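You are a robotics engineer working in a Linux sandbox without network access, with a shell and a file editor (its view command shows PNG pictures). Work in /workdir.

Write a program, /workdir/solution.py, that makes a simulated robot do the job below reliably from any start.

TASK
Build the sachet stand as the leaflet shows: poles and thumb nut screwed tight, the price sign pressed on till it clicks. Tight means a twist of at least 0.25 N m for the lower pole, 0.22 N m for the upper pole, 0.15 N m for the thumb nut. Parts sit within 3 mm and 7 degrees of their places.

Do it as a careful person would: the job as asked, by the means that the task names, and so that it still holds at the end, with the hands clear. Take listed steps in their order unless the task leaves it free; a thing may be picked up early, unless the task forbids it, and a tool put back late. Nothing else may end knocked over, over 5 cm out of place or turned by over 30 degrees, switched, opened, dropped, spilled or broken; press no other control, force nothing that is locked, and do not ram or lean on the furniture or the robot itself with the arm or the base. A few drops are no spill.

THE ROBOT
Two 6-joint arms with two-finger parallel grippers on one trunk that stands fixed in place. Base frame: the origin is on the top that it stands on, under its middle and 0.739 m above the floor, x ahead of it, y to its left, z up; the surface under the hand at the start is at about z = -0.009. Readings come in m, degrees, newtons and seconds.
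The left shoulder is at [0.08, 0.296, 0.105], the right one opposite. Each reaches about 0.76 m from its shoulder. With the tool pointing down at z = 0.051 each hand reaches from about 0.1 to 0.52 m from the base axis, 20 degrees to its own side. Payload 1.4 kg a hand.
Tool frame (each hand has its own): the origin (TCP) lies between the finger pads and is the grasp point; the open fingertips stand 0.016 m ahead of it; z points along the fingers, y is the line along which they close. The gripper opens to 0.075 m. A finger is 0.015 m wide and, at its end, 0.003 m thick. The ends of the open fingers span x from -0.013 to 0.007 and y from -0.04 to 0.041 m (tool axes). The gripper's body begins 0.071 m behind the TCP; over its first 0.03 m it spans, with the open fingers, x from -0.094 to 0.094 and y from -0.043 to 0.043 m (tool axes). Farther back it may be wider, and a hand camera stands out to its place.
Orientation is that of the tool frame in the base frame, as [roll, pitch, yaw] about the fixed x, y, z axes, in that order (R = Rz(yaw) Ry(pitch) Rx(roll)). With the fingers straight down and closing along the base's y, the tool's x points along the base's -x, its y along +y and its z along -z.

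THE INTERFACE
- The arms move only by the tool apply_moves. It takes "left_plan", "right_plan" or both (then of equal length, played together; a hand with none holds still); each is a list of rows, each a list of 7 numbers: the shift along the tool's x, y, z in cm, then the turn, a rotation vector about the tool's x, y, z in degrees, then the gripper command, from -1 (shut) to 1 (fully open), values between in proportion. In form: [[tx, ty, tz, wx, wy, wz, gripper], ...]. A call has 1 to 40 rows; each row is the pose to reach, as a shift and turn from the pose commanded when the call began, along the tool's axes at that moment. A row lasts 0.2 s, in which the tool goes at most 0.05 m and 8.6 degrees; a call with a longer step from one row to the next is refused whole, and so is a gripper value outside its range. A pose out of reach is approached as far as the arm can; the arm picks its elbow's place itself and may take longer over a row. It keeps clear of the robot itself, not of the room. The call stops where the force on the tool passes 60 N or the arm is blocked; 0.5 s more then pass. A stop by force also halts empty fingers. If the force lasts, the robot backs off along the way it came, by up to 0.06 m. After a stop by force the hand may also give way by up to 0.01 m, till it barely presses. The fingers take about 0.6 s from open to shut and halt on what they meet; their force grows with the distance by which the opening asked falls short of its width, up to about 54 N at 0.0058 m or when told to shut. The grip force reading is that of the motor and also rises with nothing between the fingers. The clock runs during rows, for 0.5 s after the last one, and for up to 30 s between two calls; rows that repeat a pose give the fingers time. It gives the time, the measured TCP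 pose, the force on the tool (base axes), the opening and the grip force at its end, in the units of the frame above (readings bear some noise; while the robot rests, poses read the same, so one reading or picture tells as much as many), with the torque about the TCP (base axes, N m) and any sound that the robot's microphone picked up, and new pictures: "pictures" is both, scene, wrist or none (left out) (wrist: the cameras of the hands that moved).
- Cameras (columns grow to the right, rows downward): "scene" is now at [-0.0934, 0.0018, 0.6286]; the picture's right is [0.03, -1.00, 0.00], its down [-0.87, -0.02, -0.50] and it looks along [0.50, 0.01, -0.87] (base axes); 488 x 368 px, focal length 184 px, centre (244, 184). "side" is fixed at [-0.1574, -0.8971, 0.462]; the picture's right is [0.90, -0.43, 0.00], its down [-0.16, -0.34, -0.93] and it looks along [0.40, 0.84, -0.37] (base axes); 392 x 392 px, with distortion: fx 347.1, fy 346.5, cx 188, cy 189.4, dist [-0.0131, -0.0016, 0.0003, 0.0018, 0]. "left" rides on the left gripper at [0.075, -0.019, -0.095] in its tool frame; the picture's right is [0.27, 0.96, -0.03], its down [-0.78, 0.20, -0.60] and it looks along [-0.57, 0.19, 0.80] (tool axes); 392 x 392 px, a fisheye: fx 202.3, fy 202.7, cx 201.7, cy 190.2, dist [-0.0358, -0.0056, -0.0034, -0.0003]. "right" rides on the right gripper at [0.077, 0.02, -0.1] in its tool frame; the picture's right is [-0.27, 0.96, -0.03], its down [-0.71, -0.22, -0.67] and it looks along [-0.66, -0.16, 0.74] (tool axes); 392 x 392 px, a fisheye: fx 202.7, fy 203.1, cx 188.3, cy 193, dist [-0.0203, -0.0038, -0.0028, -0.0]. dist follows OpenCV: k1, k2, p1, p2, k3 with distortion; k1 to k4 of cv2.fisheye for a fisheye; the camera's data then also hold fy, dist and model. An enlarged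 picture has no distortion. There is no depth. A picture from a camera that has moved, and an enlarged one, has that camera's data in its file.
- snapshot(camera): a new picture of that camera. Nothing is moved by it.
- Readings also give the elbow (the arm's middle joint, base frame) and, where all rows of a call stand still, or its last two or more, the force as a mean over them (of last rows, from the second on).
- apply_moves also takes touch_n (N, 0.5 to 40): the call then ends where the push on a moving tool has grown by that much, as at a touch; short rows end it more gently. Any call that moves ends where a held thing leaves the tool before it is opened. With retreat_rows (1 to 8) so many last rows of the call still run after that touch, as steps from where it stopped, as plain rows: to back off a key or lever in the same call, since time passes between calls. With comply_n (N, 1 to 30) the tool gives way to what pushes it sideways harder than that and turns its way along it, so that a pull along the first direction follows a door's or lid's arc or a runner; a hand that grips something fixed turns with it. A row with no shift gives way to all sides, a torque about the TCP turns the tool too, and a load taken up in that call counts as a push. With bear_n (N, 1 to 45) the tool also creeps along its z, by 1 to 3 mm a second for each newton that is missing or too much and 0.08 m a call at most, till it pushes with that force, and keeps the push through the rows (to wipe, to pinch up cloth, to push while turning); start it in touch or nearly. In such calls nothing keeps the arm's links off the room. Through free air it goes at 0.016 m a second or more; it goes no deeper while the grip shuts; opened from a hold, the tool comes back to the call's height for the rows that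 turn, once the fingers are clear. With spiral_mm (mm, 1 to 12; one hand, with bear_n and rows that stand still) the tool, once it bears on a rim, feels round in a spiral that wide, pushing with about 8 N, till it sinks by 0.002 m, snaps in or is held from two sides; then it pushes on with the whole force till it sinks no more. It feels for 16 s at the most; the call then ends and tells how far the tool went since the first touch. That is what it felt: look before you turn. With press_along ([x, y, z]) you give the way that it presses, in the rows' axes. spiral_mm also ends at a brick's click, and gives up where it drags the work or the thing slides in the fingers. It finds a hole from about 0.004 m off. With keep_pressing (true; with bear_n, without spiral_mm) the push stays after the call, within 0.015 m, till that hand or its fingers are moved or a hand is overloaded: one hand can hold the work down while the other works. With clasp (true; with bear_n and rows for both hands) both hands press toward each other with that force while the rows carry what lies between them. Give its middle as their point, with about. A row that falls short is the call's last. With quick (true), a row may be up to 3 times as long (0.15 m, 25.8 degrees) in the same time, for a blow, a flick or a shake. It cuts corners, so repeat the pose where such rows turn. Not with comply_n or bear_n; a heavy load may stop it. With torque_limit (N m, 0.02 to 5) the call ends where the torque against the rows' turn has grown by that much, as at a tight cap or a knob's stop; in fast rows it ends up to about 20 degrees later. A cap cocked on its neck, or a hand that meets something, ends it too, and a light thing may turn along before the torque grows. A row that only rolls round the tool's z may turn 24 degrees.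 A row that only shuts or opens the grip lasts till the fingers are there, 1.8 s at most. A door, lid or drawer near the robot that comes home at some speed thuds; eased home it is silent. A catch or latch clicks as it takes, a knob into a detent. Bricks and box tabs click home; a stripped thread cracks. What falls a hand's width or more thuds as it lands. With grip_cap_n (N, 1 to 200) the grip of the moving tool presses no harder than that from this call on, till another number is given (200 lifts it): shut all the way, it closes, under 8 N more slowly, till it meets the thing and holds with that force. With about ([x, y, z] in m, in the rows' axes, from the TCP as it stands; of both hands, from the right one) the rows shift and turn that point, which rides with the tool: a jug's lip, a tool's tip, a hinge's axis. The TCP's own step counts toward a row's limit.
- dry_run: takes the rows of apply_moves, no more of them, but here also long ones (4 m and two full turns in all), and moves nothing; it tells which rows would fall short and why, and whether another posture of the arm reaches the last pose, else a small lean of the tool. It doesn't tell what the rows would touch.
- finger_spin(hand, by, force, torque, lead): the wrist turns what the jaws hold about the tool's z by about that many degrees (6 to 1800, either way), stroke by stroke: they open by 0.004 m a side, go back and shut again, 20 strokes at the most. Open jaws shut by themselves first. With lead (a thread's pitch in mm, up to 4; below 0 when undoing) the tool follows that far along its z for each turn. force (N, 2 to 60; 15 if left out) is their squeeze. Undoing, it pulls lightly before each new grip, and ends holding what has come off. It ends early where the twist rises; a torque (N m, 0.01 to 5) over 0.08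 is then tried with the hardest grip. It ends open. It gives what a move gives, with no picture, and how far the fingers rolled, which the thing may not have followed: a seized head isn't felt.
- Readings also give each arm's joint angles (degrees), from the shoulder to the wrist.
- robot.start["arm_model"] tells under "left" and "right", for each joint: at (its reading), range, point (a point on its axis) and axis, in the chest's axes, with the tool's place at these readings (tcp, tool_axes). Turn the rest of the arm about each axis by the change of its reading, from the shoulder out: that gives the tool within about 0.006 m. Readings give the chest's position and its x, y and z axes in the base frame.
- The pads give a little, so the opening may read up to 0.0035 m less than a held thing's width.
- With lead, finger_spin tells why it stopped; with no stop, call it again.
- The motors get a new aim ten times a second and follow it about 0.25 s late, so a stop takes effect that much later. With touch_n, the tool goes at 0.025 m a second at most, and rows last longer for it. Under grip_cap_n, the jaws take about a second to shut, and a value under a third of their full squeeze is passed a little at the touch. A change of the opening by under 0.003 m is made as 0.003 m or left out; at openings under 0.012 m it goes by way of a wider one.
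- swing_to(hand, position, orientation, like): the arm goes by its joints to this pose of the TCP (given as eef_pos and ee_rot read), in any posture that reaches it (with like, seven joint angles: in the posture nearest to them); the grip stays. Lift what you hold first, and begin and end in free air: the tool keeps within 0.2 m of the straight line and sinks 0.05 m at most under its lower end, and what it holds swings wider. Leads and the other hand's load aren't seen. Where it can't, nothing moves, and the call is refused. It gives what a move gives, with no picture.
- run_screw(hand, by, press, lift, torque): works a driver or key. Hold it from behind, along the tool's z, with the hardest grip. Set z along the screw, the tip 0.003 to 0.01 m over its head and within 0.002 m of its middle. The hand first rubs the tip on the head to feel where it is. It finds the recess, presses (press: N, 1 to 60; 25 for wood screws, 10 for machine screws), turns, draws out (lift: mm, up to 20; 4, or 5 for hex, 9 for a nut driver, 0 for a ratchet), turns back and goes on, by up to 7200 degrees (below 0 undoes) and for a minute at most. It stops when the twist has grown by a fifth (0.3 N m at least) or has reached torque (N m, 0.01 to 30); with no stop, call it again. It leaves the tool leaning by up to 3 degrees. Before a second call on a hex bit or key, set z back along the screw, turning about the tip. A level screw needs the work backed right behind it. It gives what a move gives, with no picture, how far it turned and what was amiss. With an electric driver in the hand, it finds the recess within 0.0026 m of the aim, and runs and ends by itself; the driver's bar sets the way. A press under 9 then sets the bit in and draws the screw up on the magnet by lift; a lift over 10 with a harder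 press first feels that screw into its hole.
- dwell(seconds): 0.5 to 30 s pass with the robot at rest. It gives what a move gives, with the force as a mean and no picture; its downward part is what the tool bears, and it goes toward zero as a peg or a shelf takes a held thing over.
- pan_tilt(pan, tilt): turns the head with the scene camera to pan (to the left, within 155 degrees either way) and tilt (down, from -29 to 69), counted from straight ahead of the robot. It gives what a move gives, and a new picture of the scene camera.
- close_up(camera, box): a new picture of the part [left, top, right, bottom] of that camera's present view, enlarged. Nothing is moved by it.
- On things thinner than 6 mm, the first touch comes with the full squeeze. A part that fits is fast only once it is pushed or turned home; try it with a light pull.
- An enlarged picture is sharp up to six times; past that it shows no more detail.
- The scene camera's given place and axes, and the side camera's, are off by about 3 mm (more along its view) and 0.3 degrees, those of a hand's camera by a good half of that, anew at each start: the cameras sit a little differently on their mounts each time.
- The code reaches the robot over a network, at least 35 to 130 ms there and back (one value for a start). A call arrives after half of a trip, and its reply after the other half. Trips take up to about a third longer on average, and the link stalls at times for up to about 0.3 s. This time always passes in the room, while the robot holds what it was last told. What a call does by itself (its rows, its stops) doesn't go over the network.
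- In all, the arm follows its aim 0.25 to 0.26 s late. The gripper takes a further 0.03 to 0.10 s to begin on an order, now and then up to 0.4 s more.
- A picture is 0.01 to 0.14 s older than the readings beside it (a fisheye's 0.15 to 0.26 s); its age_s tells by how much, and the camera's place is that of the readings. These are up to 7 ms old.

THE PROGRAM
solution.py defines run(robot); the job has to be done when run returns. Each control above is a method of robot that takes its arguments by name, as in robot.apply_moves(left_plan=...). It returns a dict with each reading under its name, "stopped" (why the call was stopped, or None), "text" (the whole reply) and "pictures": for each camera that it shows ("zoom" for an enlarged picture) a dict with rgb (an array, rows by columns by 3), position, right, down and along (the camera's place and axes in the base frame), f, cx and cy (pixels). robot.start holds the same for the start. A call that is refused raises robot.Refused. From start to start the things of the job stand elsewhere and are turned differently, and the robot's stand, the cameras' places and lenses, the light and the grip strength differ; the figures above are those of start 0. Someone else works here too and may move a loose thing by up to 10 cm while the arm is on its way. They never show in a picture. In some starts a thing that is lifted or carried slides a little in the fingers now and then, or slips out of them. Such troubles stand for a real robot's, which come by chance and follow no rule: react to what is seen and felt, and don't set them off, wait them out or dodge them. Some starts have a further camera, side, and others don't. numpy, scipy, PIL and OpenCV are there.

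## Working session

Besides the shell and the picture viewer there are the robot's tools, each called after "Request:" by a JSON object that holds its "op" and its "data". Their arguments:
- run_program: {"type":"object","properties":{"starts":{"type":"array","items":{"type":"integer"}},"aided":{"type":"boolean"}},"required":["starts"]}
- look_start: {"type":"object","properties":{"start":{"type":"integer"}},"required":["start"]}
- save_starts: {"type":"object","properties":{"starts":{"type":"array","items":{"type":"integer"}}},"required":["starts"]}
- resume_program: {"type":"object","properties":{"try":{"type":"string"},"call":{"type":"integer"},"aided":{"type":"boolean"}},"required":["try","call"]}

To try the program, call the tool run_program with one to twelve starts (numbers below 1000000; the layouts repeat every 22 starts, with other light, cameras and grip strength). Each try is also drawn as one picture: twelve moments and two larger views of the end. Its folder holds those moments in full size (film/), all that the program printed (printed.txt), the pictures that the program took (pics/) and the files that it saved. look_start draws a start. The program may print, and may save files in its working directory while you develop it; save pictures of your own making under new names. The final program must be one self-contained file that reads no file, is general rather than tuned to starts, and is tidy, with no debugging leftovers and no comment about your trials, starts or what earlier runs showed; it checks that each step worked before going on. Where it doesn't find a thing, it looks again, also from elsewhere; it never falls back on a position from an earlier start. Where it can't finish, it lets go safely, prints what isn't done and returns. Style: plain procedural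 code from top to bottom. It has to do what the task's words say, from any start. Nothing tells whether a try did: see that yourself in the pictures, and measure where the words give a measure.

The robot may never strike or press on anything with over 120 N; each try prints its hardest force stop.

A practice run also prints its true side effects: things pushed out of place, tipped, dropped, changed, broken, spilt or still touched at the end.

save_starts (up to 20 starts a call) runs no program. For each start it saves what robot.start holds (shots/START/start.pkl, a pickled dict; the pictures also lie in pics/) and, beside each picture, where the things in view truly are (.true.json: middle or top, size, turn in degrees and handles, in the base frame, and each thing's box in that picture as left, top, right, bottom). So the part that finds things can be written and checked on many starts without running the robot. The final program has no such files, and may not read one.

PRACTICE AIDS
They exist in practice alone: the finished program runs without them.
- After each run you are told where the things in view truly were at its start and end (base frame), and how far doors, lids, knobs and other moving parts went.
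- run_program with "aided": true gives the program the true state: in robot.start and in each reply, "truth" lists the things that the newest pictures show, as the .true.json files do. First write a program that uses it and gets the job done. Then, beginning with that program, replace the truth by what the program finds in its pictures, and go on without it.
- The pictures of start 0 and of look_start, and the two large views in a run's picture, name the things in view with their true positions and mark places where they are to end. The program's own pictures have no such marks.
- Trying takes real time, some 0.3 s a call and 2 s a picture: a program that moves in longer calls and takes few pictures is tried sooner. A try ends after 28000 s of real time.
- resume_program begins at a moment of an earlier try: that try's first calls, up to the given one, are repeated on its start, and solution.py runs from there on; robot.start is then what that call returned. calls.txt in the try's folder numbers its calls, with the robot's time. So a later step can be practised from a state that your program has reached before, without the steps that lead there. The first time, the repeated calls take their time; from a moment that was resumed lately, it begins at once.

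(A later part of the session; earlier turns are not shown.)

Request:
{"op": "run_program", "data": {"starts": [111,112,135,114,115,116,117,118,119,120,121,157]}}

```text
start 111: the program ran to its end; ended at 2248 s after 1138 calls; force stops 0; side effects: none; picture: runs/033_start111/film.png
truly, at the start (base frame, m): stand foot middle [0.356, -0.074, 0.021], turned -109.0 degrees; collar middle [0.266, -0.25, 0.007], turned 112.0 degrees; slotted hub middle [0.125, -0.102, 0.011], turned -50.0 degrees; hook arm middle [0.185, 0.233, 0.013], turned -139.0 degrees; hook arm middle [0.253, -0.006, 0.013], turned -112.0 degrees; hook arm middle [0.471, -0.119, 0.013], turned -94.0 degrees; hook arm middle [0.419, 0.125, 0.013], turned -54.0 degrees; hook arm middle [0.468, 0.135, 0.013], turned 105.0 degrees; hook arm middle [0.336, 0.178, 0.013], turned -99.0 degrees; hub cover middle [0.35, -0.327, 0.004], turned -42.0 degrees; lower pole middle [0.279, 0.189, 0.012], turned -79.0 degrees; upper pole middle [0.494, -0.227, 0.064], turned -125.0 degrees; thumb nut middle [0.18, 0.108, 0.006], turned 137.0 degrees; price sign middle [0.265, 0.101, 0.016], turned -103.0 degrees; rosette middle [0.423, -0.403, 0.008], turned -97.0 degrees; rosette middle [0.349, -0.422, 0.008], turned -113.0 degrees
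truly, at the end (base frame, m): stand foot middle [0.355, -0.073, 0.021], turned -118.0 degrees; collar middle [0.356, -0.073, 0.025], turned 109.0 degrees; slotted hub middle [0.355, -0.073, 0.193], turned 124.0 degrees; hook arm middle [0.326, -0.029, 0.199], turned 124.0 degrees; hook arm middle [0.302, -0.077, 0.199], turned -176.0 degrees; hook arm middle [0.379, -0.025, 0.199], turned 64.0 degrees; hook arm middle [0.332, -0.121, 0.199], turned -116.0 degrees; hook arm middle [0.409, -0.069, 0.199], turned 4.0 degrees; hook arm middle [0.386, -0.117, 0.199], turned -56.0 degrees; hub cover middle [0.355, -0.073, 0.209], turned -4.0 degrees; lower pole middle [0.355, -0.073, 0.075], turned 53.0 degrees; upper pole middle [0.355, -0.073, 0.172], turned 52.0 degrees; thumb nut middle [0.355, -0.073, 0.22], turned 83.0 degrees; price sign middle [0.355, -0.073, 0.243], turned -121.0 degrees; plug-in bulb middle [0.276, -0.426, 0.008], turned -112.0 degrees; rosette middle [0.349, -0.422, 0.008], turned -113.0 degrees
The sachet stand is built.
calls 1138 real s 3220

start 112: the program ran to its end; ended at 2445 s after 1283 calls; force stops 0; side effects: none; picture: runs/033_start112/film.png
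truly, at the start (base frame, m): stand foot middle [0.371, 0.047, 0.012], turned -172.0 degrees; collar middle [0.151, 0.058, -0.002], turned 178.0 degrees; slotted hub middle [0.162, -0.141, 0.002], turned 58.0 degrees; hook arm middle [0.354, 0.425, 0.004], turned -123.0 degrees; hook arm middle [0.456, 0.203, 0.004], turned -83.0 degrees; hook arm middle [0.186, 0.465, 0.004], turned 78.0 degrees; hook arm middle [0.088, 0.146, 0.004], turned -147.0 degrees; hook arm middle [0.481, 0.333, 0.004], turned 88.0 degrees; hook arm middle [0.234, 0.256, 0.004], turned 121.0 degrees; hub cover middle [0.348, -0.164, -0.005], turned -125.0 degrees; lower pole middle [0.298, 0.254, 0.004], turned 91.0 degrees; upper pole middle [0.446, -0.1, 0.055], turned -101.0 degrees; thumb nut middle [0.368, 0.271, -0.003], turned 95.0 degrees; price sign middle [0.165, 0.384, 0.008], turned 168.0 degrees; rosette middle [0.329, -0.27, -0.001], turned -77.0 degrees; rosette middle [0.418, -0.366, -0.001], turned -63.0 degrees
truly, at the end (base frame, m): stand foot middle [0.384, 0.075, 0.012], turned -63.0 degrees; collar middle [0.384, 0.074, 0.016], turned -52.0 degrees; slotted hub middle [0.384, 0.075, 0.184], turned -3.0 degrees; hook arm middle [0.413, 0.12, 0.19], turned 57.0 degrees; hook arm middle [0.354, 0.031, 0.19], turned -123.0 degrees; hook arm middle [0.36, 0.123, 0.19], turned 117.0 degrees; hook arm middle [0.437, 0.072, 0.19], turned -3.0 degrees; hook arm middle [0.408, 0.028, 0.19], turned -63.0 degrees; hook arm middle [0.331, 0.078, 0.19], turned 177.0 degrees; hub cover middle [0.384, 0.074, 0.199], turned -150.0 degrees; lower pole middle [0.384, 0.075, 0.066], turned 145.0 degrees; upper pole middle [0.384, 0.075, 0.162], turned -146.0 degrees; thumb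 nut middle [0.384, 0.075, 0.21], turned -157.0 degrees; price sign middle [0.384, 0.075, 0.234], turned 141.0 degrees; plug-in bulb middle [0.299, -0.354, -0.001], turned -67.0 degrees; plug-in bulb middle [0.261, -0.303, -0.001], turned -84.0 degrees
s sign 57 1; s sign 1186 1; The sachet stand is built.
calls 1283 real s 3368

start 135: the program ran to its end; ended at 1909 s after 1042 calls; force stops 0; side effects: none; picture: runs/033_start135/film.png
truly, at the start (base frame, m): stand foot middle [0.332, 0.036, 0.019], turned -105.0 degrees; collar middle [0.309, -0.144, 0.006], turned 61.0 degrees; slotted hub middle [0.454, 0.003, 0.01], turned -74.0 degrees; hook arm middle [0.481, 0.215, 0.012], turned -41.0 degrees; hook arm middle [0.119, 0.01, 0.012], turned -37.0 degrees; hook arm middle [0.475, 0.152, 0.012], turned -171.0 degrees; hook arm middle [0.509, 0.384, 0.012], turned -112.0 degrees; hook arm middle [0.269, -0.272, 0.012], turned 78.0 degrees; hook arm middle [0.127, 0.279, 0.012], turned 76.0 degrees; hub cover middle [0.18, -0.091, 0.003], turned 179.0 degrees; lower pole middle [0.328, 0.356, 0.011], turned -124.0 degrees; upper pole middle [0.396, -0.136, 0.061], turned -145.0 degrees; thumb nut middle [0.175, 0.056, 0.005], turned -174.0 degrees; price sign middle [0.256, 0.152, 0.015], turned 84.0 degrees; rosette middle [0.405, -0.412, 0.007], turned -71.0 degrees; rosette middle [0.304, -0.375, 0.007], turned -83.0 degrees
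truly, at the end (base frame, m): stand foot middle [0.331, 0.036, 0.019], turned -123.0 degrees; collar middle [0.331, 0.037, 0.023], turned 46.0 degrees; slotted hub middle [0.331, 0.036, 0.188], turned -137.0 degrees; hook arm middle [0.342, -0.015, 0.193], turned -77.0 degrees; hook arm middle [0.281, 0.051, 0.193], turned 163.0 degrees; hook arm middle [0.292, 0.0, 0.193], turned -137.0 degrees; hook arm middle [0.369, 0.071, 0.193], turned 43.0 degrees; hook arm middle [0.38, 0.02, 0.193], turned -17.0 degrees; hook arm middle [0.32, 0.087, 0.193], turned 103.0 degrees; hub cover middle [0.331, 0.036, 0.203], turned -180.0 degrees; lower pole middle [0.331, 0.036, 0.072], turned 10.0 degrees; upper pole middle [0.331, 0.036, 0.167], turned 99.0 degrees; thumb nut middle [0.331, 0.036, 0.214], turned 49.0 degrees; price sign middle [0.331, 0.036, 0.236], turned 99.0 degrees; plug-in bulb middle [0.232, -0.369, 0.007], turned -128.0 degrees; rosette middle [0.304, -0.375, 0.007], turned -83.0 degrees
s hook 762 1; The sachet stand is built.
calls 1042 real s 2754

start 114: the program ran to its end; ended at 2235 s after 1126 calls; force stops 0; side effects: none; picture: runs/033_start114/film.png
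truly, at the start (base frame, m): stand foot middle [0.419, -0.12, 0.021], turned -100.0 degrees; collar middle [0.379, -0.434, 0.007], turned 12.0 degrees; slotted hub middle [0.204, -0.366, 0.011], turned -137.0 degrees; hook arm middle [0.286, -0.089, 0.013], turned -143.0 degrees; hook arm middle [0.138, 0.137, 0.013], turned -122.0 degrees; hook arm middle [0.209, -0.013, 0.013], turned 45.0 degrees; hook arm middle [0.441, 0.246, 0.013], turned -58.0 degrees; hook arm middle [0.321, 0.022, 0.013], turned 141.0 degrees; hook arm middle [0.51, 0.135, 0.013], turned 81.0 degrees; hub cover middle [0.416, 0.041, 0.004], turned -80.0 degrees; lower pole middle [0.272, -0.259, 0.012], turned 12.0 degrees; upper pole middle [0.365, -0.276, 0.062], turned -97.0 degrees; thumb nut middle [0.177, -0.172, 0.006], turned 108.0 degrees; price sign middle [0.416, 0.133, 0.016], turned 130.0 degrees; rosette middle [0.306, -0.471, 0.008], turned -130.0 degrees; rosette middle [0.413, -0.513, 0.008], turned -77.0 degrees
truly, at the end (base frame, m): stand foot middle [0.418, -0.119, 0.021], turned -106.0 degrees; collar middle [0.418, -0.119, 0.024], turned 35.0 degrees; slotted hub middle [0.419, -0.119, 0.187], turned 118.0 degrees; hook arm middle [0.367, -0.117, 0.193], turned 178.0 degrees; hook arm middle [0.447, -0.076, 0.193], turned 57.0 degrees; hook arm middle [0.442, -0.165, 0.193], turned -62.0 degrees; hook arm middle [0.47, -0.121, 0.193], turned -2.0 degrees; hook arm middle [0.391, -0.163, 0.193], turned -123.0 degrees; hook arm middle [0.395, -0.073, 0.193], turned 118.0 degrees; hub cover middle [0.419, -0.119, 0.202], turned -78.0 degrees; lower pole middle [0.418, -0.119, 0.072], turned 90.0 degrees; upper pole middle [0.418, -0.119, 0.166], turned -56.0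 degrees; thumb nut middle [0.418, -0.119, 0.213], turned -55.0 degrees; price sign middle [0.418, -0.119, 0.235], turned 101.0 degrees; plug-in bulb middle [0.205, -0.442, 0.009], turned -75.0 degrees; plug-in bulb middle [0.242, -0.454, 0.009], turned -75.0 degrees
x 4 798; The sachet stand is built.
calls 1126 real s 3210

start 115: the program ran to its end; ended at 1894 s after 1086 calls; force stops 0; side effects: none; picture: runs/033_start115/film.png
truly, at the start (base frame, m): stand foot middle [0.407, 0.215, 0.019], turned -123.0 degrees; collar middle [0.464, 0.496, 0.004], turned 82.0 degrees; slotted hub middle [0.36, 0.56, 0.008], turned -62.0 degrees; hook arm middle [0.242, 0.278, 0.011], turned -126.0 degrees; hook arm middle [0.12, 0.435, 0.011], turned 14.0 degrees; hook arm middle [0.191, 0.483, 0.011], turned 104.0 degrees; hook arm middle [0.273, 0.361, 0.011], turned 160.0 degrees; hook arm middle [0.243, 0.576, 0.011], turned 145.0 degrees; hook arm middle [0.487, 0.411, 0.011], turned -7.0 degrees; hub cover middle [0.24, 0.028, 0.001], turned -170.0 degrees; lower pole middle [0.542, -0.029, 0.01], turned 138.0 degrees; upper pole middle [0.41, 0.03, 0.064], turned -90.0 degrees; thumb nut middle [0.337, 0.014, 0.003], turned -51.0 degrees; price sign middle [0.251, 0.168, 0.014], turned -49.0 degrees; rosette middle [0.416, -0.289, 0.005], turned -75.0 degrees; rosette middle [0.48, -0.256, 0.005], turned -74.0 degrees
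truly, at the end (base frame, m): stand foot middle [0.394, 0.212, 0.019], turned -149.0 degrees; collar middle [0.394, 0.213, 0.023], turned 14.0 degrees; slotted hub middle [0.394, 0.213, 0.2], turned -164.0 degrees; hook arm middle [0.34, 0.197, 0.206], turned -164.0 degrees; hook arm middle [0.435, 0.174, 0.206], turned -44.0 degrees; hook arm middle [0.448, 0.228, 0.206], turned 16.0 degrees; hook arm middle [0.381, 0.158, 0.206], turned -104.0 degrees; hook arm middle [0.408, 0.267, 0.206], turned 76.0 degrees; hook arm middle [0.354, 0.251, 0.206], turned 136.0 degrees; hub cover middle [0.394, 0.213, 0.216], turned -124.0 degrees; lower pole middle [0.394, 0.212, 0.075], turned 69.0 degrees; upper pole middle [0.394, 0.212, 0.177], turned 138.0 degrees; thumb nut middle [0.394, 0.212, 0.228], turned -90.0 degrees; price sign middle [0.394, 0.212, 0.253], turned -82.0 degrees; plug-in bulb middle [0.241, -0.279, 0.005], turned -73.0 degrees; rosette middle [0.313, -0.249, 0.005], turned -68.0 degrees
s hub 58 1; s hook 69 1; s hook 90 1; s lower pole 168 1; s hook 802 1; The sachet stand is built.
calls 1086 real s 2637

start 116: the program ran to its end; ended at 1831 s after 1027 calls; force stops 0; side effects: none; picture: runs/033_start116/film.png
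truly, at the start (base frame, m): stand foot middle [0.353, -0.087, 0.013], turned 174.0 degrees; collar middle [0.466, 0.035, -0.001], turned -162.0 degrees; slotted hub middle [0.168, -0.355, 0.003], turned 28.0 degrees; hook arm middle [0.165, 0.036, 0.005], turned 169.0 degrees; hook arm middle [0.204, -0.039, 0.005], turned 69.0 degrees; hook arm middle [0.452, -0.192, 0.005], turned -76.0 degrees; hook arm middle [0.179, 0.149, 0.005], turned 54.0 degrees; hook arm middle [0.324, 0.369, 0.005], turned -85.0 degrees; hook arm middle [0.361, 0.083, 0.005], turned -72.0 degrees; hub cover middle [0.221, -0.208, -0.005], turned 27.0 degrees; lower pole middle [0.437, 0.177, 0.004], turned 137.0 degrees; upper pole middle [0.368, -0.227, 0.059], turned -92.0 degrees; thumb nut middle [0.283, 0.107, -0.003], turned 143.0 degrees; price sign middle [0.517, 0.229, 0.009], turned -167.0 degrees; rosette middle [0.419, -0.432, -0.001], turned -60.0 degrees; rosette middle [0.254, -0.433, -0.001], turned -112.0 degrees
truly, at the end (base frame, m): stand foot middle [0.353, -0.089, 0.013], turned 170.0 degrees; collar middle [0.353, -0.089, 0.018], turned 145.0 degrees; slotted hub middle [0.353, -0.089, 0.195], turned 62.0 degrees; hook arm middle [0.409, -0.086, 0.201], turned 2.0 degrees; hook arm middle [0.297, -0.091, 0.201], turned -178.0 degrees; hook arm middle [0.379, -0.039, 0.201], turned 62.0 degrees; hook arm middle [0.327, -0.139, 0.201], turned -118.0 degrees; hook arm middle [0.323, -0.041, 0.201], turned 122.0 degrees; hook arm middle [0.383, -0.136, 0.201], turned -58.0 degrees; hub cover middle [0.353, -0.088, 0.211], turned -19.0 degrees; lower pole middle [0.353, -0.089, 0.07], turned 65.0 degrees; upper pole middle [0.353, -0.089, 0.172], turned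 -161.0 degrees; thumb nut middle [0.353, -0.089, 0.223], turned -109.0 degrees; price sign middle [0.353, -0.089, 0.247], turned -175.0 degrees; rosette middle [0.254, -0.433, -0.001], turned -112.0 degrees; plug-in bulb middle [0.217, -0.484, 0.0], turned -76.0 degrees
s hub 60 1; The sachet stand is built.
calls 1027 real s 2603

start 117: the program ran to its end; ended at 1907 s after 1079 calls; force stops 0; side effects: none; picture: runs/033_start117/film.png
truly, at the start (base frame, m): stand foot middle [0.359, 0.176, 0.013], turned 102.0 degrees; collar middle [0.422, 0.326, -0.001], turned -143.0 degrees; slotted hub middle [0.203, -0.013, 0.003], turned -167.0 degrees; hook arm middle [0.213, 0.136, 0.005], turned 148.0 degrees; hook arm middle [0.499, -0.07, 0.005], turned -92.0 degrees; hook arm middle [0.371, 0.433, 0.005], turned 83.0 degrees; hook arm middle [0.424, 0.476, 0.005], turned 128.0 degrees; hook arm middle [0.156, 0.222, 0.005], turned 155.0 degrees; hook arm middle [0.087, 0.46, 0.005], turned -22.0 degrees; hub cover middle [0.372, -0.142, -0.004], turned 43.0 degrees; lower pole middle [0.325, 0.306, 0.005], turned -38.0 degrees; upper pole middle [0.44, 0.01, 0.058], turned -50.0 degrees; thumb nut middle [0.371, -0.023, -0.002], turned -79.0 degrees; price sign middle [0.44, 0.576, 0.009], turned 141.0 degrees; rosette middle [0.451, -0.269, 0.0], turned -99.0 degrees; rosette middle [0.408, -0.352, 0.0], turned -146.0 degrees
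truly, at the end (base frame, m): stand foot middle [0.359, 0.176, 0.013], turned 97.0 degrees; collar middle [0.359, 0.177, 0.018], turned 171.0 degrees; slotted hub middle [0.358, 0.176, 0.19], turned -175.0 degrees; hook arm middle [0.39, 0.132, 0.196], turned -55.0 degrees; hook arm middle [0.413, 0.181, 0.196], turned 5.0 degrees; hook arm middle [0.304, 0.171, 0.196], turned -175.0 degrees; hook arm middle [0.335, 0.127, 0.196], turned -115.0 degrees; hook arm middle [0.327, 0.221, 0.196], turned 125.0 degrees; hook arm middle [0.381, 0.226, 0.196], turned 65.0 degrees; hub cover middle [0.359, 0.176, 0.206], turned 66.0 degrees; lower pole middle [0.359, 0.176, 0.068], turned 141.0 degrees; upper pole middle [0.359, 0.176, 0.168], turned 125.0 degrees; thumb nut middle [0.359, 0.176, 0.217], turned -174.0 degrees; price sign middle [0.359, 0.176, 0.241], turned 75.0 degrees; plug-in bulb middle [0.295, -0.304, 0.001], turned -139.0 degrees; plug-in bulb middle [0.224, -0.314, 0.001], turned -46.0 degrees
x 4 652; s hook 653 1; s hook 688 1; s hook 818 1; The sachet stand is built.
calls 1079 real s 2562

start 118: the program ran to its end; ended at 1769 s after 1010 calls; force stops 0; side effects: none; picture: runs/033_start118/film.png
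truly, at the start (base frame, m): stand foot middle [0.383, 0.069, 0.018], turned -68.0 degrees; collar middle [0.1, -0.164, 0.004], turned 142.0 degrees; slotted hub middle [0.233, -0.299, 0.008], turned -40.0 degrees; hook arm middle [0.105, 0.033, 0.01], turned -129.0 degrees; hook arm middle [0.195, 0.074, 0.01], turned 163.0 degrees; hook arm middle [0.234, 0.03, 0.01], turned 6.0 degrees; hook arm middle [0.15, 0.188, 0.01], turned -13.0 degrees; hook arm middle [0.16, 0.273, 0.01], turned -149.0 degrees; hook arm middle [0.321, 0.216, 0.01], turned -124.0 degrees; hub cover middle [0.363, -0.294, 0.0], turned 93.0 degrees; lower pole middle [0.249, -0.142, 0.009], turned -152.0 degrees; upper pole middle [0.363, -0.153, 0.063], turned -102.0 degrees; thumb nut middle [0.464, 0.215, 0.003], turned -129.0 degrees; price sign middle [0.276, 0.356, 0.013], turned 178.0 degrees; rosette middle [0.456, -0.359, 0.005], turned -140.0 degrees; rosette middle [0.375, -0.393, 0.005], turned -64.0 degrees
truly, at the end (base frame, m): stand foot middle [0.376, 0.079, 0.018], turned -102.0 degrees; collar middle [0.376, 0.08, 0.022], turned 173.0 degrees; slotted hub middle [0.376, 0.079, 0.196], turned -80.0 degrees; hook arm middle [0.386, 0.025, 0.202], turned -80.0 degrees; hook arm middle [0.324, 0.098, 0.202], turned 160.0 degrees; hook arm middle [0.428, 0.061, 0.202], turned -20.0 degrees; hook arm middle [0.366, 0.133, 0.202], turned 100.0 degrees; hook arm middle [0.418, 0.115, 0.202], turned 40.0 degrees; hook arm middle [0.334, 0.043, 0.202], turned -140.0 degrees; hub cover middle [0.376, 0.079, 0.212], turned 113.0 degrees; lower pole middle [0.376, 0.079, 0.074], turned 68.0 degrees; upper pole middle [0.376, 0.079, 0.174], turned 41.0 degrees; thumb nut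 middle [0.376, 0.079, 0.223], turned 56.0 degrees; price sign middle [0.376, 0.079, 0.247], turned 109.0 degrees; plug-in bulb middle [0.243, -0.36, 0.006], turned -118.0 degrees; plug-in bulb middle [0.313, -0.389, 0.006], turned -49.0 degrees
s hook 425 1; The sachet stand is built.
calls 1010 real s 2547

start 119: the program ran to its end; ended at 2871 s after 1635 calls; force stops 0; side effects: none; picture: runs/033_start119/film.png
truly, at the start (base frame, m): stand foot middle [0.338, -0.039, 0.014], turned 92.0 degrees; collar middle [0.108, -0.189, 0.0], turned 176.0 degrees; slotted hub middle [0.234, -0.133, 0.004], turned -2.0 degrees; hook arm middle [0.298, 0.354, 0.006], turned -6.0 degrees; hook arm middle [0.167, -0.038, 0.006], turned -26.0 degrees; hook arm middle [0.23, 0.027, 0.006], turned -85.0 degrees; hook arm middle [0.382, 0.196, 0.006], turned -65.0 degrees; hook arm middle [0.002, -0.167, 0.006], turned -16.0 degrees; hook arm middle [0.209, 0.19, 0.006], turned -69.0 degrees; hub cover middle [0.22, -0.286, -0.002], turned 66.0 degrees; lower pole middle [0.298, 0.24, 0.006], turned -172.0 degrees; upper pole middle [0.324, -0.147, 0.054], turned -101.0 degrees; thumb nut middle [0.169, 0.072, 0.0], turned -88.0 degrees; price sign middle [0.425, 0.253, 0.009], turned -81.0 degrees; rosette middle [0.33, -0.393, 0.002], turned -65.0 degrees; rosette middle [0.343, -0.474, 0.002], turned -77.0 degrees
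truly, at the end (base frame, m): stand foot middle [0.337, -0.041, 0.014], turned 84.0 degrees; collar middle [0.338, -0.041, 0.018], turned 169.0 degrees; slotted hub middle [0.337, -0.041, 0.175], turned 1.0 degrees; hook arm middle [0.287, -0.042, 0.18], turned -179.0 degrees; hook arm middle [0.361, 0.003, 0.18], turned 61.0 degrees; hook arm middle [0.363, -0.083, 0.18], turned -59.0 degrees; hook arm middle [0.387, -0.039, 0.18], turned 1.0 degrees; hook arm middle [0.311, 0.002, 0.18], turned 121.0 degrees; hook arm middle [0.313, -0.085, 0.18], turned -119.0 degrees; hub cover middle [0.337, -0.041, 0.189], turned 178.0 degrees; lower pole middle [0.337, -0.041, 0.064], turned 128.0 degrees; upper pole middle [0.337, -0.041, 0.155], turned -71.0 degrees; thumb nut middle [0.337, -0.041, 0.2], turned 133.0 degrees; price sign middle [0.17, 0.038, 0.009], turned -175.0 degrees; rosette middle [0.33, -0.393, 0.002], turned -65.0 degrees; rosette middle [0.252, -0.454, 0.002], turned -39.0 degrees
s lower pole 163 1; x nut 1111; s nut 1111 1; x nut 1208; s nut 1208 1; s nut 1255 1; x nut 1350; s nut 1350 0; x nut 1445; s nut 1445 0; x nut 1542; s nut 1542 1; x nut 1634; Not done: nut
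Not done: sign
calls 1635 real s 3959

start 120: the program ran to its end; ended at 2042 s after 1118 calls; force stops 0; side effects: none; picture: runs/033_start120/film.png
truly, at the start (base frame, m): stand foot middle [0.361, -0.006, 0.02], turned -114.0 degrees; collar middle [0.405, 0.236, 0.006], turned -22.0 degrees; slotted hub middle [0.25, -0.225, 0.01], turned 160.0 degrees; hook arm middle [0.447, 0.14, 0.012], turned 150.0 degrees; hook arm middle [0.165, 0.289, 0.012], turned 75.0 degrees; hook arm middle [0.249, 0.062, 0.012], turned 77.0 degrees; hook arm middle [0.34, 0.189, 0.012], turned 32.0 degrees; hook arm middle [0.481, 0.042, 0.012], turned 69.0 degrees; hook arm middle [0.241, 0.184, 0.012], turned -34.0 degrees; hub cover middle [0.138, 0.116, 0.003], turned -60.0 degrees; lower pole middle [0.381, 0.348, 0.011], turned 75.0 degrees; upper pole middle [0.411, -0.149, 0.061], turned -89.0 degrees; thumb nut middle [0.426, -0.266, 0.005], turned 44.0 degrees; price sign middle [0.504, 0.296, 0.015], turned -136.0 degrees; rosette middle [0.409, -0.393, 0.007], turned -72.0 degrees; rosette middle [0.278, -0.308, 0.007], turned -144.0 degrees
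truly, at the end (base frame, m): stand foot middle [0.355, -0.007, 0.02], turned -127.0 degrees; collar middle [0.355, -0.007, 0.023], turned -140.0 degrees; slotted hub middle [0.355, -0.007, 0.185], turned 70.0 degrees; hook arm middle [0.338, -0.055, 0.19], turned -110.0 degrees; hook arm middle [0.322, 0.032, 0.19], turned 130.0 degrees; hook arm middle [0.388, -0.046, 0.19], turned -50.0 degrees; hook arm middle [0.406, 0.002, 0.19], turned 10.0 degrees; hook arm middle [0.373, 0.041, 0.19], turned 70.0 degrees; hook arm middle [0.305, -0.016, 0.19], turned -170.0 degrees; hub cover middle [0.355, -0.007, 0.199], turned -104.0 degrees; lower pole middle [0.355, -0.007, 0.071], turned 164.0 degrees; upper pole middle [0.355, -0.007, 0.164], turned -140.0 degrees; thumb nut middle [0.355, -0.007, 0.21], turned 11.0 degrees; price sign middle [0.355, -0.007, 0.232], turned 172.0 degrees; rosette middle [0.278, -0.308, 0.007], turned -144.0 degrees; rosette middle [0.262, -0.44, 0.007], turned -104.0 degrees
The sachet stand is built.
calls 1118 real s 2823

start 121: the program ran to its end; ended at 2093 s after 1090 calls; force stops 0; side effects: none; picture: runs/033_start121/film.png
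truly, at the start (base frame, m): stand foot middle [0.331, 0.045, 0.016], turned -79.0 degrees; collar middle [0.347, 0.255, 0.001], turned -59.0 degrees; slotted hub middle [0.23, 0.322, 0.005], turned 36.0 degrees; hook arm middle [0.171, 0.033, 0.008], turned 122.0 degrees; hook arm middle [0.437, -0.171, 0.008], turned 24.0 degrees; hook arm middle [0.219, 0.107, 0.008], turned -98.0 degrees; hook arm middle [0.373, 0.403, 0.008], turned -66.0 degrees; hook arm middle [0.347, 0.191, 0.008], turned -32.0 degrees; hook arm middle [0.412, 0.249, 0.008], turned 84.0 degrees; hub cover middle [0.326, -0.297, -0.002], turned -41.0 degrees; lower pole middle [0.44, 0.081, 0.007], turned 96.0 degrees; upper pole middle [0.415, -0.029, 0.06], turned -114.0 degrees; thumb nut middle [0.148, -0.245, 0.0], turned -78.0 degrees; price sign middle [0.311, -0.125, 0.011], turned 45.0 degrees; rosette middle [0.411, -0.349, 0.002], turned -99.0 degrees; rosette middle [0.37, -0.402, 0.002], turned -66.0 degrees
truly, at the end (base frame, m): stand foot middle [0.333, 0.046, 0.016], turned -87.0 degrees; collar middle [0.332, 0.046, 0.02], turned -62.0 degrees; slotted hub middle [0.332, 0.046, 0.195], turned -135.0 degrees; hook arm middle [0.293, 0.007, 0.201], turned -135.0 degrees; hook arm middle [0.318, 0.1, 0.201], turned 105.0 degrees; hook arm middle [0.386, 0.032, 0.201], turned -15.0 degrees; hook arm middle [0.346, -0.008, 0.201], turned -75.0 degrees; hook arm middle [0.279, 0.06, 0.201], turned 165.0 degrees; hook arm middle [0.371, 0.085, 0.201], turned 45.0 degrees; hub cover middle [0.333, 0.046, 0.211], turned -78.0 degrees; lower pole middle [0.333, 0.046, 0.071], turned 171.0 degrees; upper pole middle [0.333, 0.046, 0.172], turned -69.0 degrees; thumb nut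 middle [0.333, 0.046, 0.222], turned -147.0 degrees; price sign middle [0.333, 0.046, 0.247], turned 18.0 degrees; plug-in bulb middle [0.249, -0.368, 0.002], turned -104.0 degrees; plug-in bulb middle [0.186, -0.353, 0.002], turned -115.0 degrees
s collar 64 1; The sachet stand is built.
calls 1090 real s 2891

start 157: the program ran to its end; ended at 2141 s after 1081 calls; force stops 0; side effects: none; picture: runs/033_start157/film.png
truly, at the start (base frame, m): stand foot middle [0.332, 0.036, 0.019], turned -105.0 degrees; collar middle [0.309, -0.144, 0.006], turned 61.0 degrees; slotted hub middle [0.454, 0.003, 0.01], turned -74.0 degrees; hook arm middle [0.481, 0.215, 0.012], turned -41.0 degrees; hook arm middle [0.119, 0.01, 0.012], turned -37.0 degrees; hook arm middle [0.475, 0.152, 0.012], turned -171.0 degrees; hook arm middle [0.509, 0.384, 0.012], turned -112.0 degrees; hook arm middle [0.269, -0.272, 0.012], turned 78.0 degrees; hook arm middle [0.127, 0.279, 0.012], turned 76.0 degrees; hub cover middle [0.18, -0.091, 0.003], turned 179.0 degrees; lower pole middle [0.328, 0.356, 0.011], turned -124.0 degrees; upper pole middle [0.396, -0.136, 0.061], turned -145.0 degrees; thumb nut middle [0.175, 0.056, 0.005], turned -174.0 degrees; price sign middle [0.256, 0.152, 0.015], turned 84.0 degrees; rosette middle [0.405, -0.412, 0.007], turned -71.0 degrees; rosette middle [0.304, -0.375, 0.007], turned -83.0 degrees
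truly, at the end (base frame, m): stand foot middle [0.33, 0.037, 0.019], turned -115.0 degrees; collar middle [0.331, 0.037, 0.023], turned 59.0 degrees; slotted hub middle [0.331, 0.037, 0.188], turned -138.0 degrees; hook arm middle [0.342, -0.014, 0.193], turned -78.0 degrees; hook arm middle [0.281, 0.053, 0.193], turned 162.0 degrees; hook arm middle [0.292, 0.002, 0.193], turned -138.0 degrees; hook arm middle [0.369, 0.072, 0.193], turned 42.0 degrees; hook arm middle [0.38, 0.021, 0.193], turned -18.0 degrees; hook arm middle [0.319, 0.088, 0.193], turned 102.0 degrees; hub cover middle [0.33, 0.037, 0.203], turned -169.0 degrees; lower pole middle [0.33, 0.037, 0.072], turned 4.0 degrees; upper pole middle [0.33, 0.037, 0.167], turned 88.0 degrees; thumb nut middle [0.33, 0.037, 0.214], turned 48.0 degrees; price sign middle [0.33, 0.037, 0.237], turned 103.0 degrees; plug-in bulb middle [0.232, -0.369, 0.007], turned -128.0 degrees; rosette middle [0.304, -0.375, 0.007], turned -83.0 degrees
s hook 58 1; s hook 801 1; The sachet stand is built.
calls 1081 real s 3028
```

```bash
cd /workdir && ls && ./ev 033 | cut -c1-400
```

```text
__pycache__
build.sh
dev
dv
ev
mont.py
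par
pics
runs
shots
sim2
solution.py
src
start0
tmp
111: [1130]snap 

112: [58]S:sign [1187]S:sign [1275]snap 

114: [798]X:4 [1118]snap 

115: [59]S:hub [70]S:hook [91]S:hook [159]push [169]S:lower pole [792]push [803]S:hook [1078]snap 

116: [61]S:hub [1019]snap 

117: [651]left [652]X:4 [654]S:hook [689]S:hook [809]push [810]push [819]S:hook [1071]snap 

118: [415]push [416]push [417]push [426]S:hook [1002]snap 

119: [161]left [164]S:lower pole [1108]left [1111]X:nut [1112]S:nut [1208]X:nut [1209]S:nut [1256]S:nut [1350]X:nut [1351]S:nut [1445]X:nut [1446]S:nut [1542]X:nut [1543]S:nut [1634]X:nut 

120: [1110]snap 

121: [65]S:collar [1082]snap 

135: [754]push [763]S:hook [1034]snap 

157: [59]S:hook [793]push [802]S:hook [1073]snap 
```

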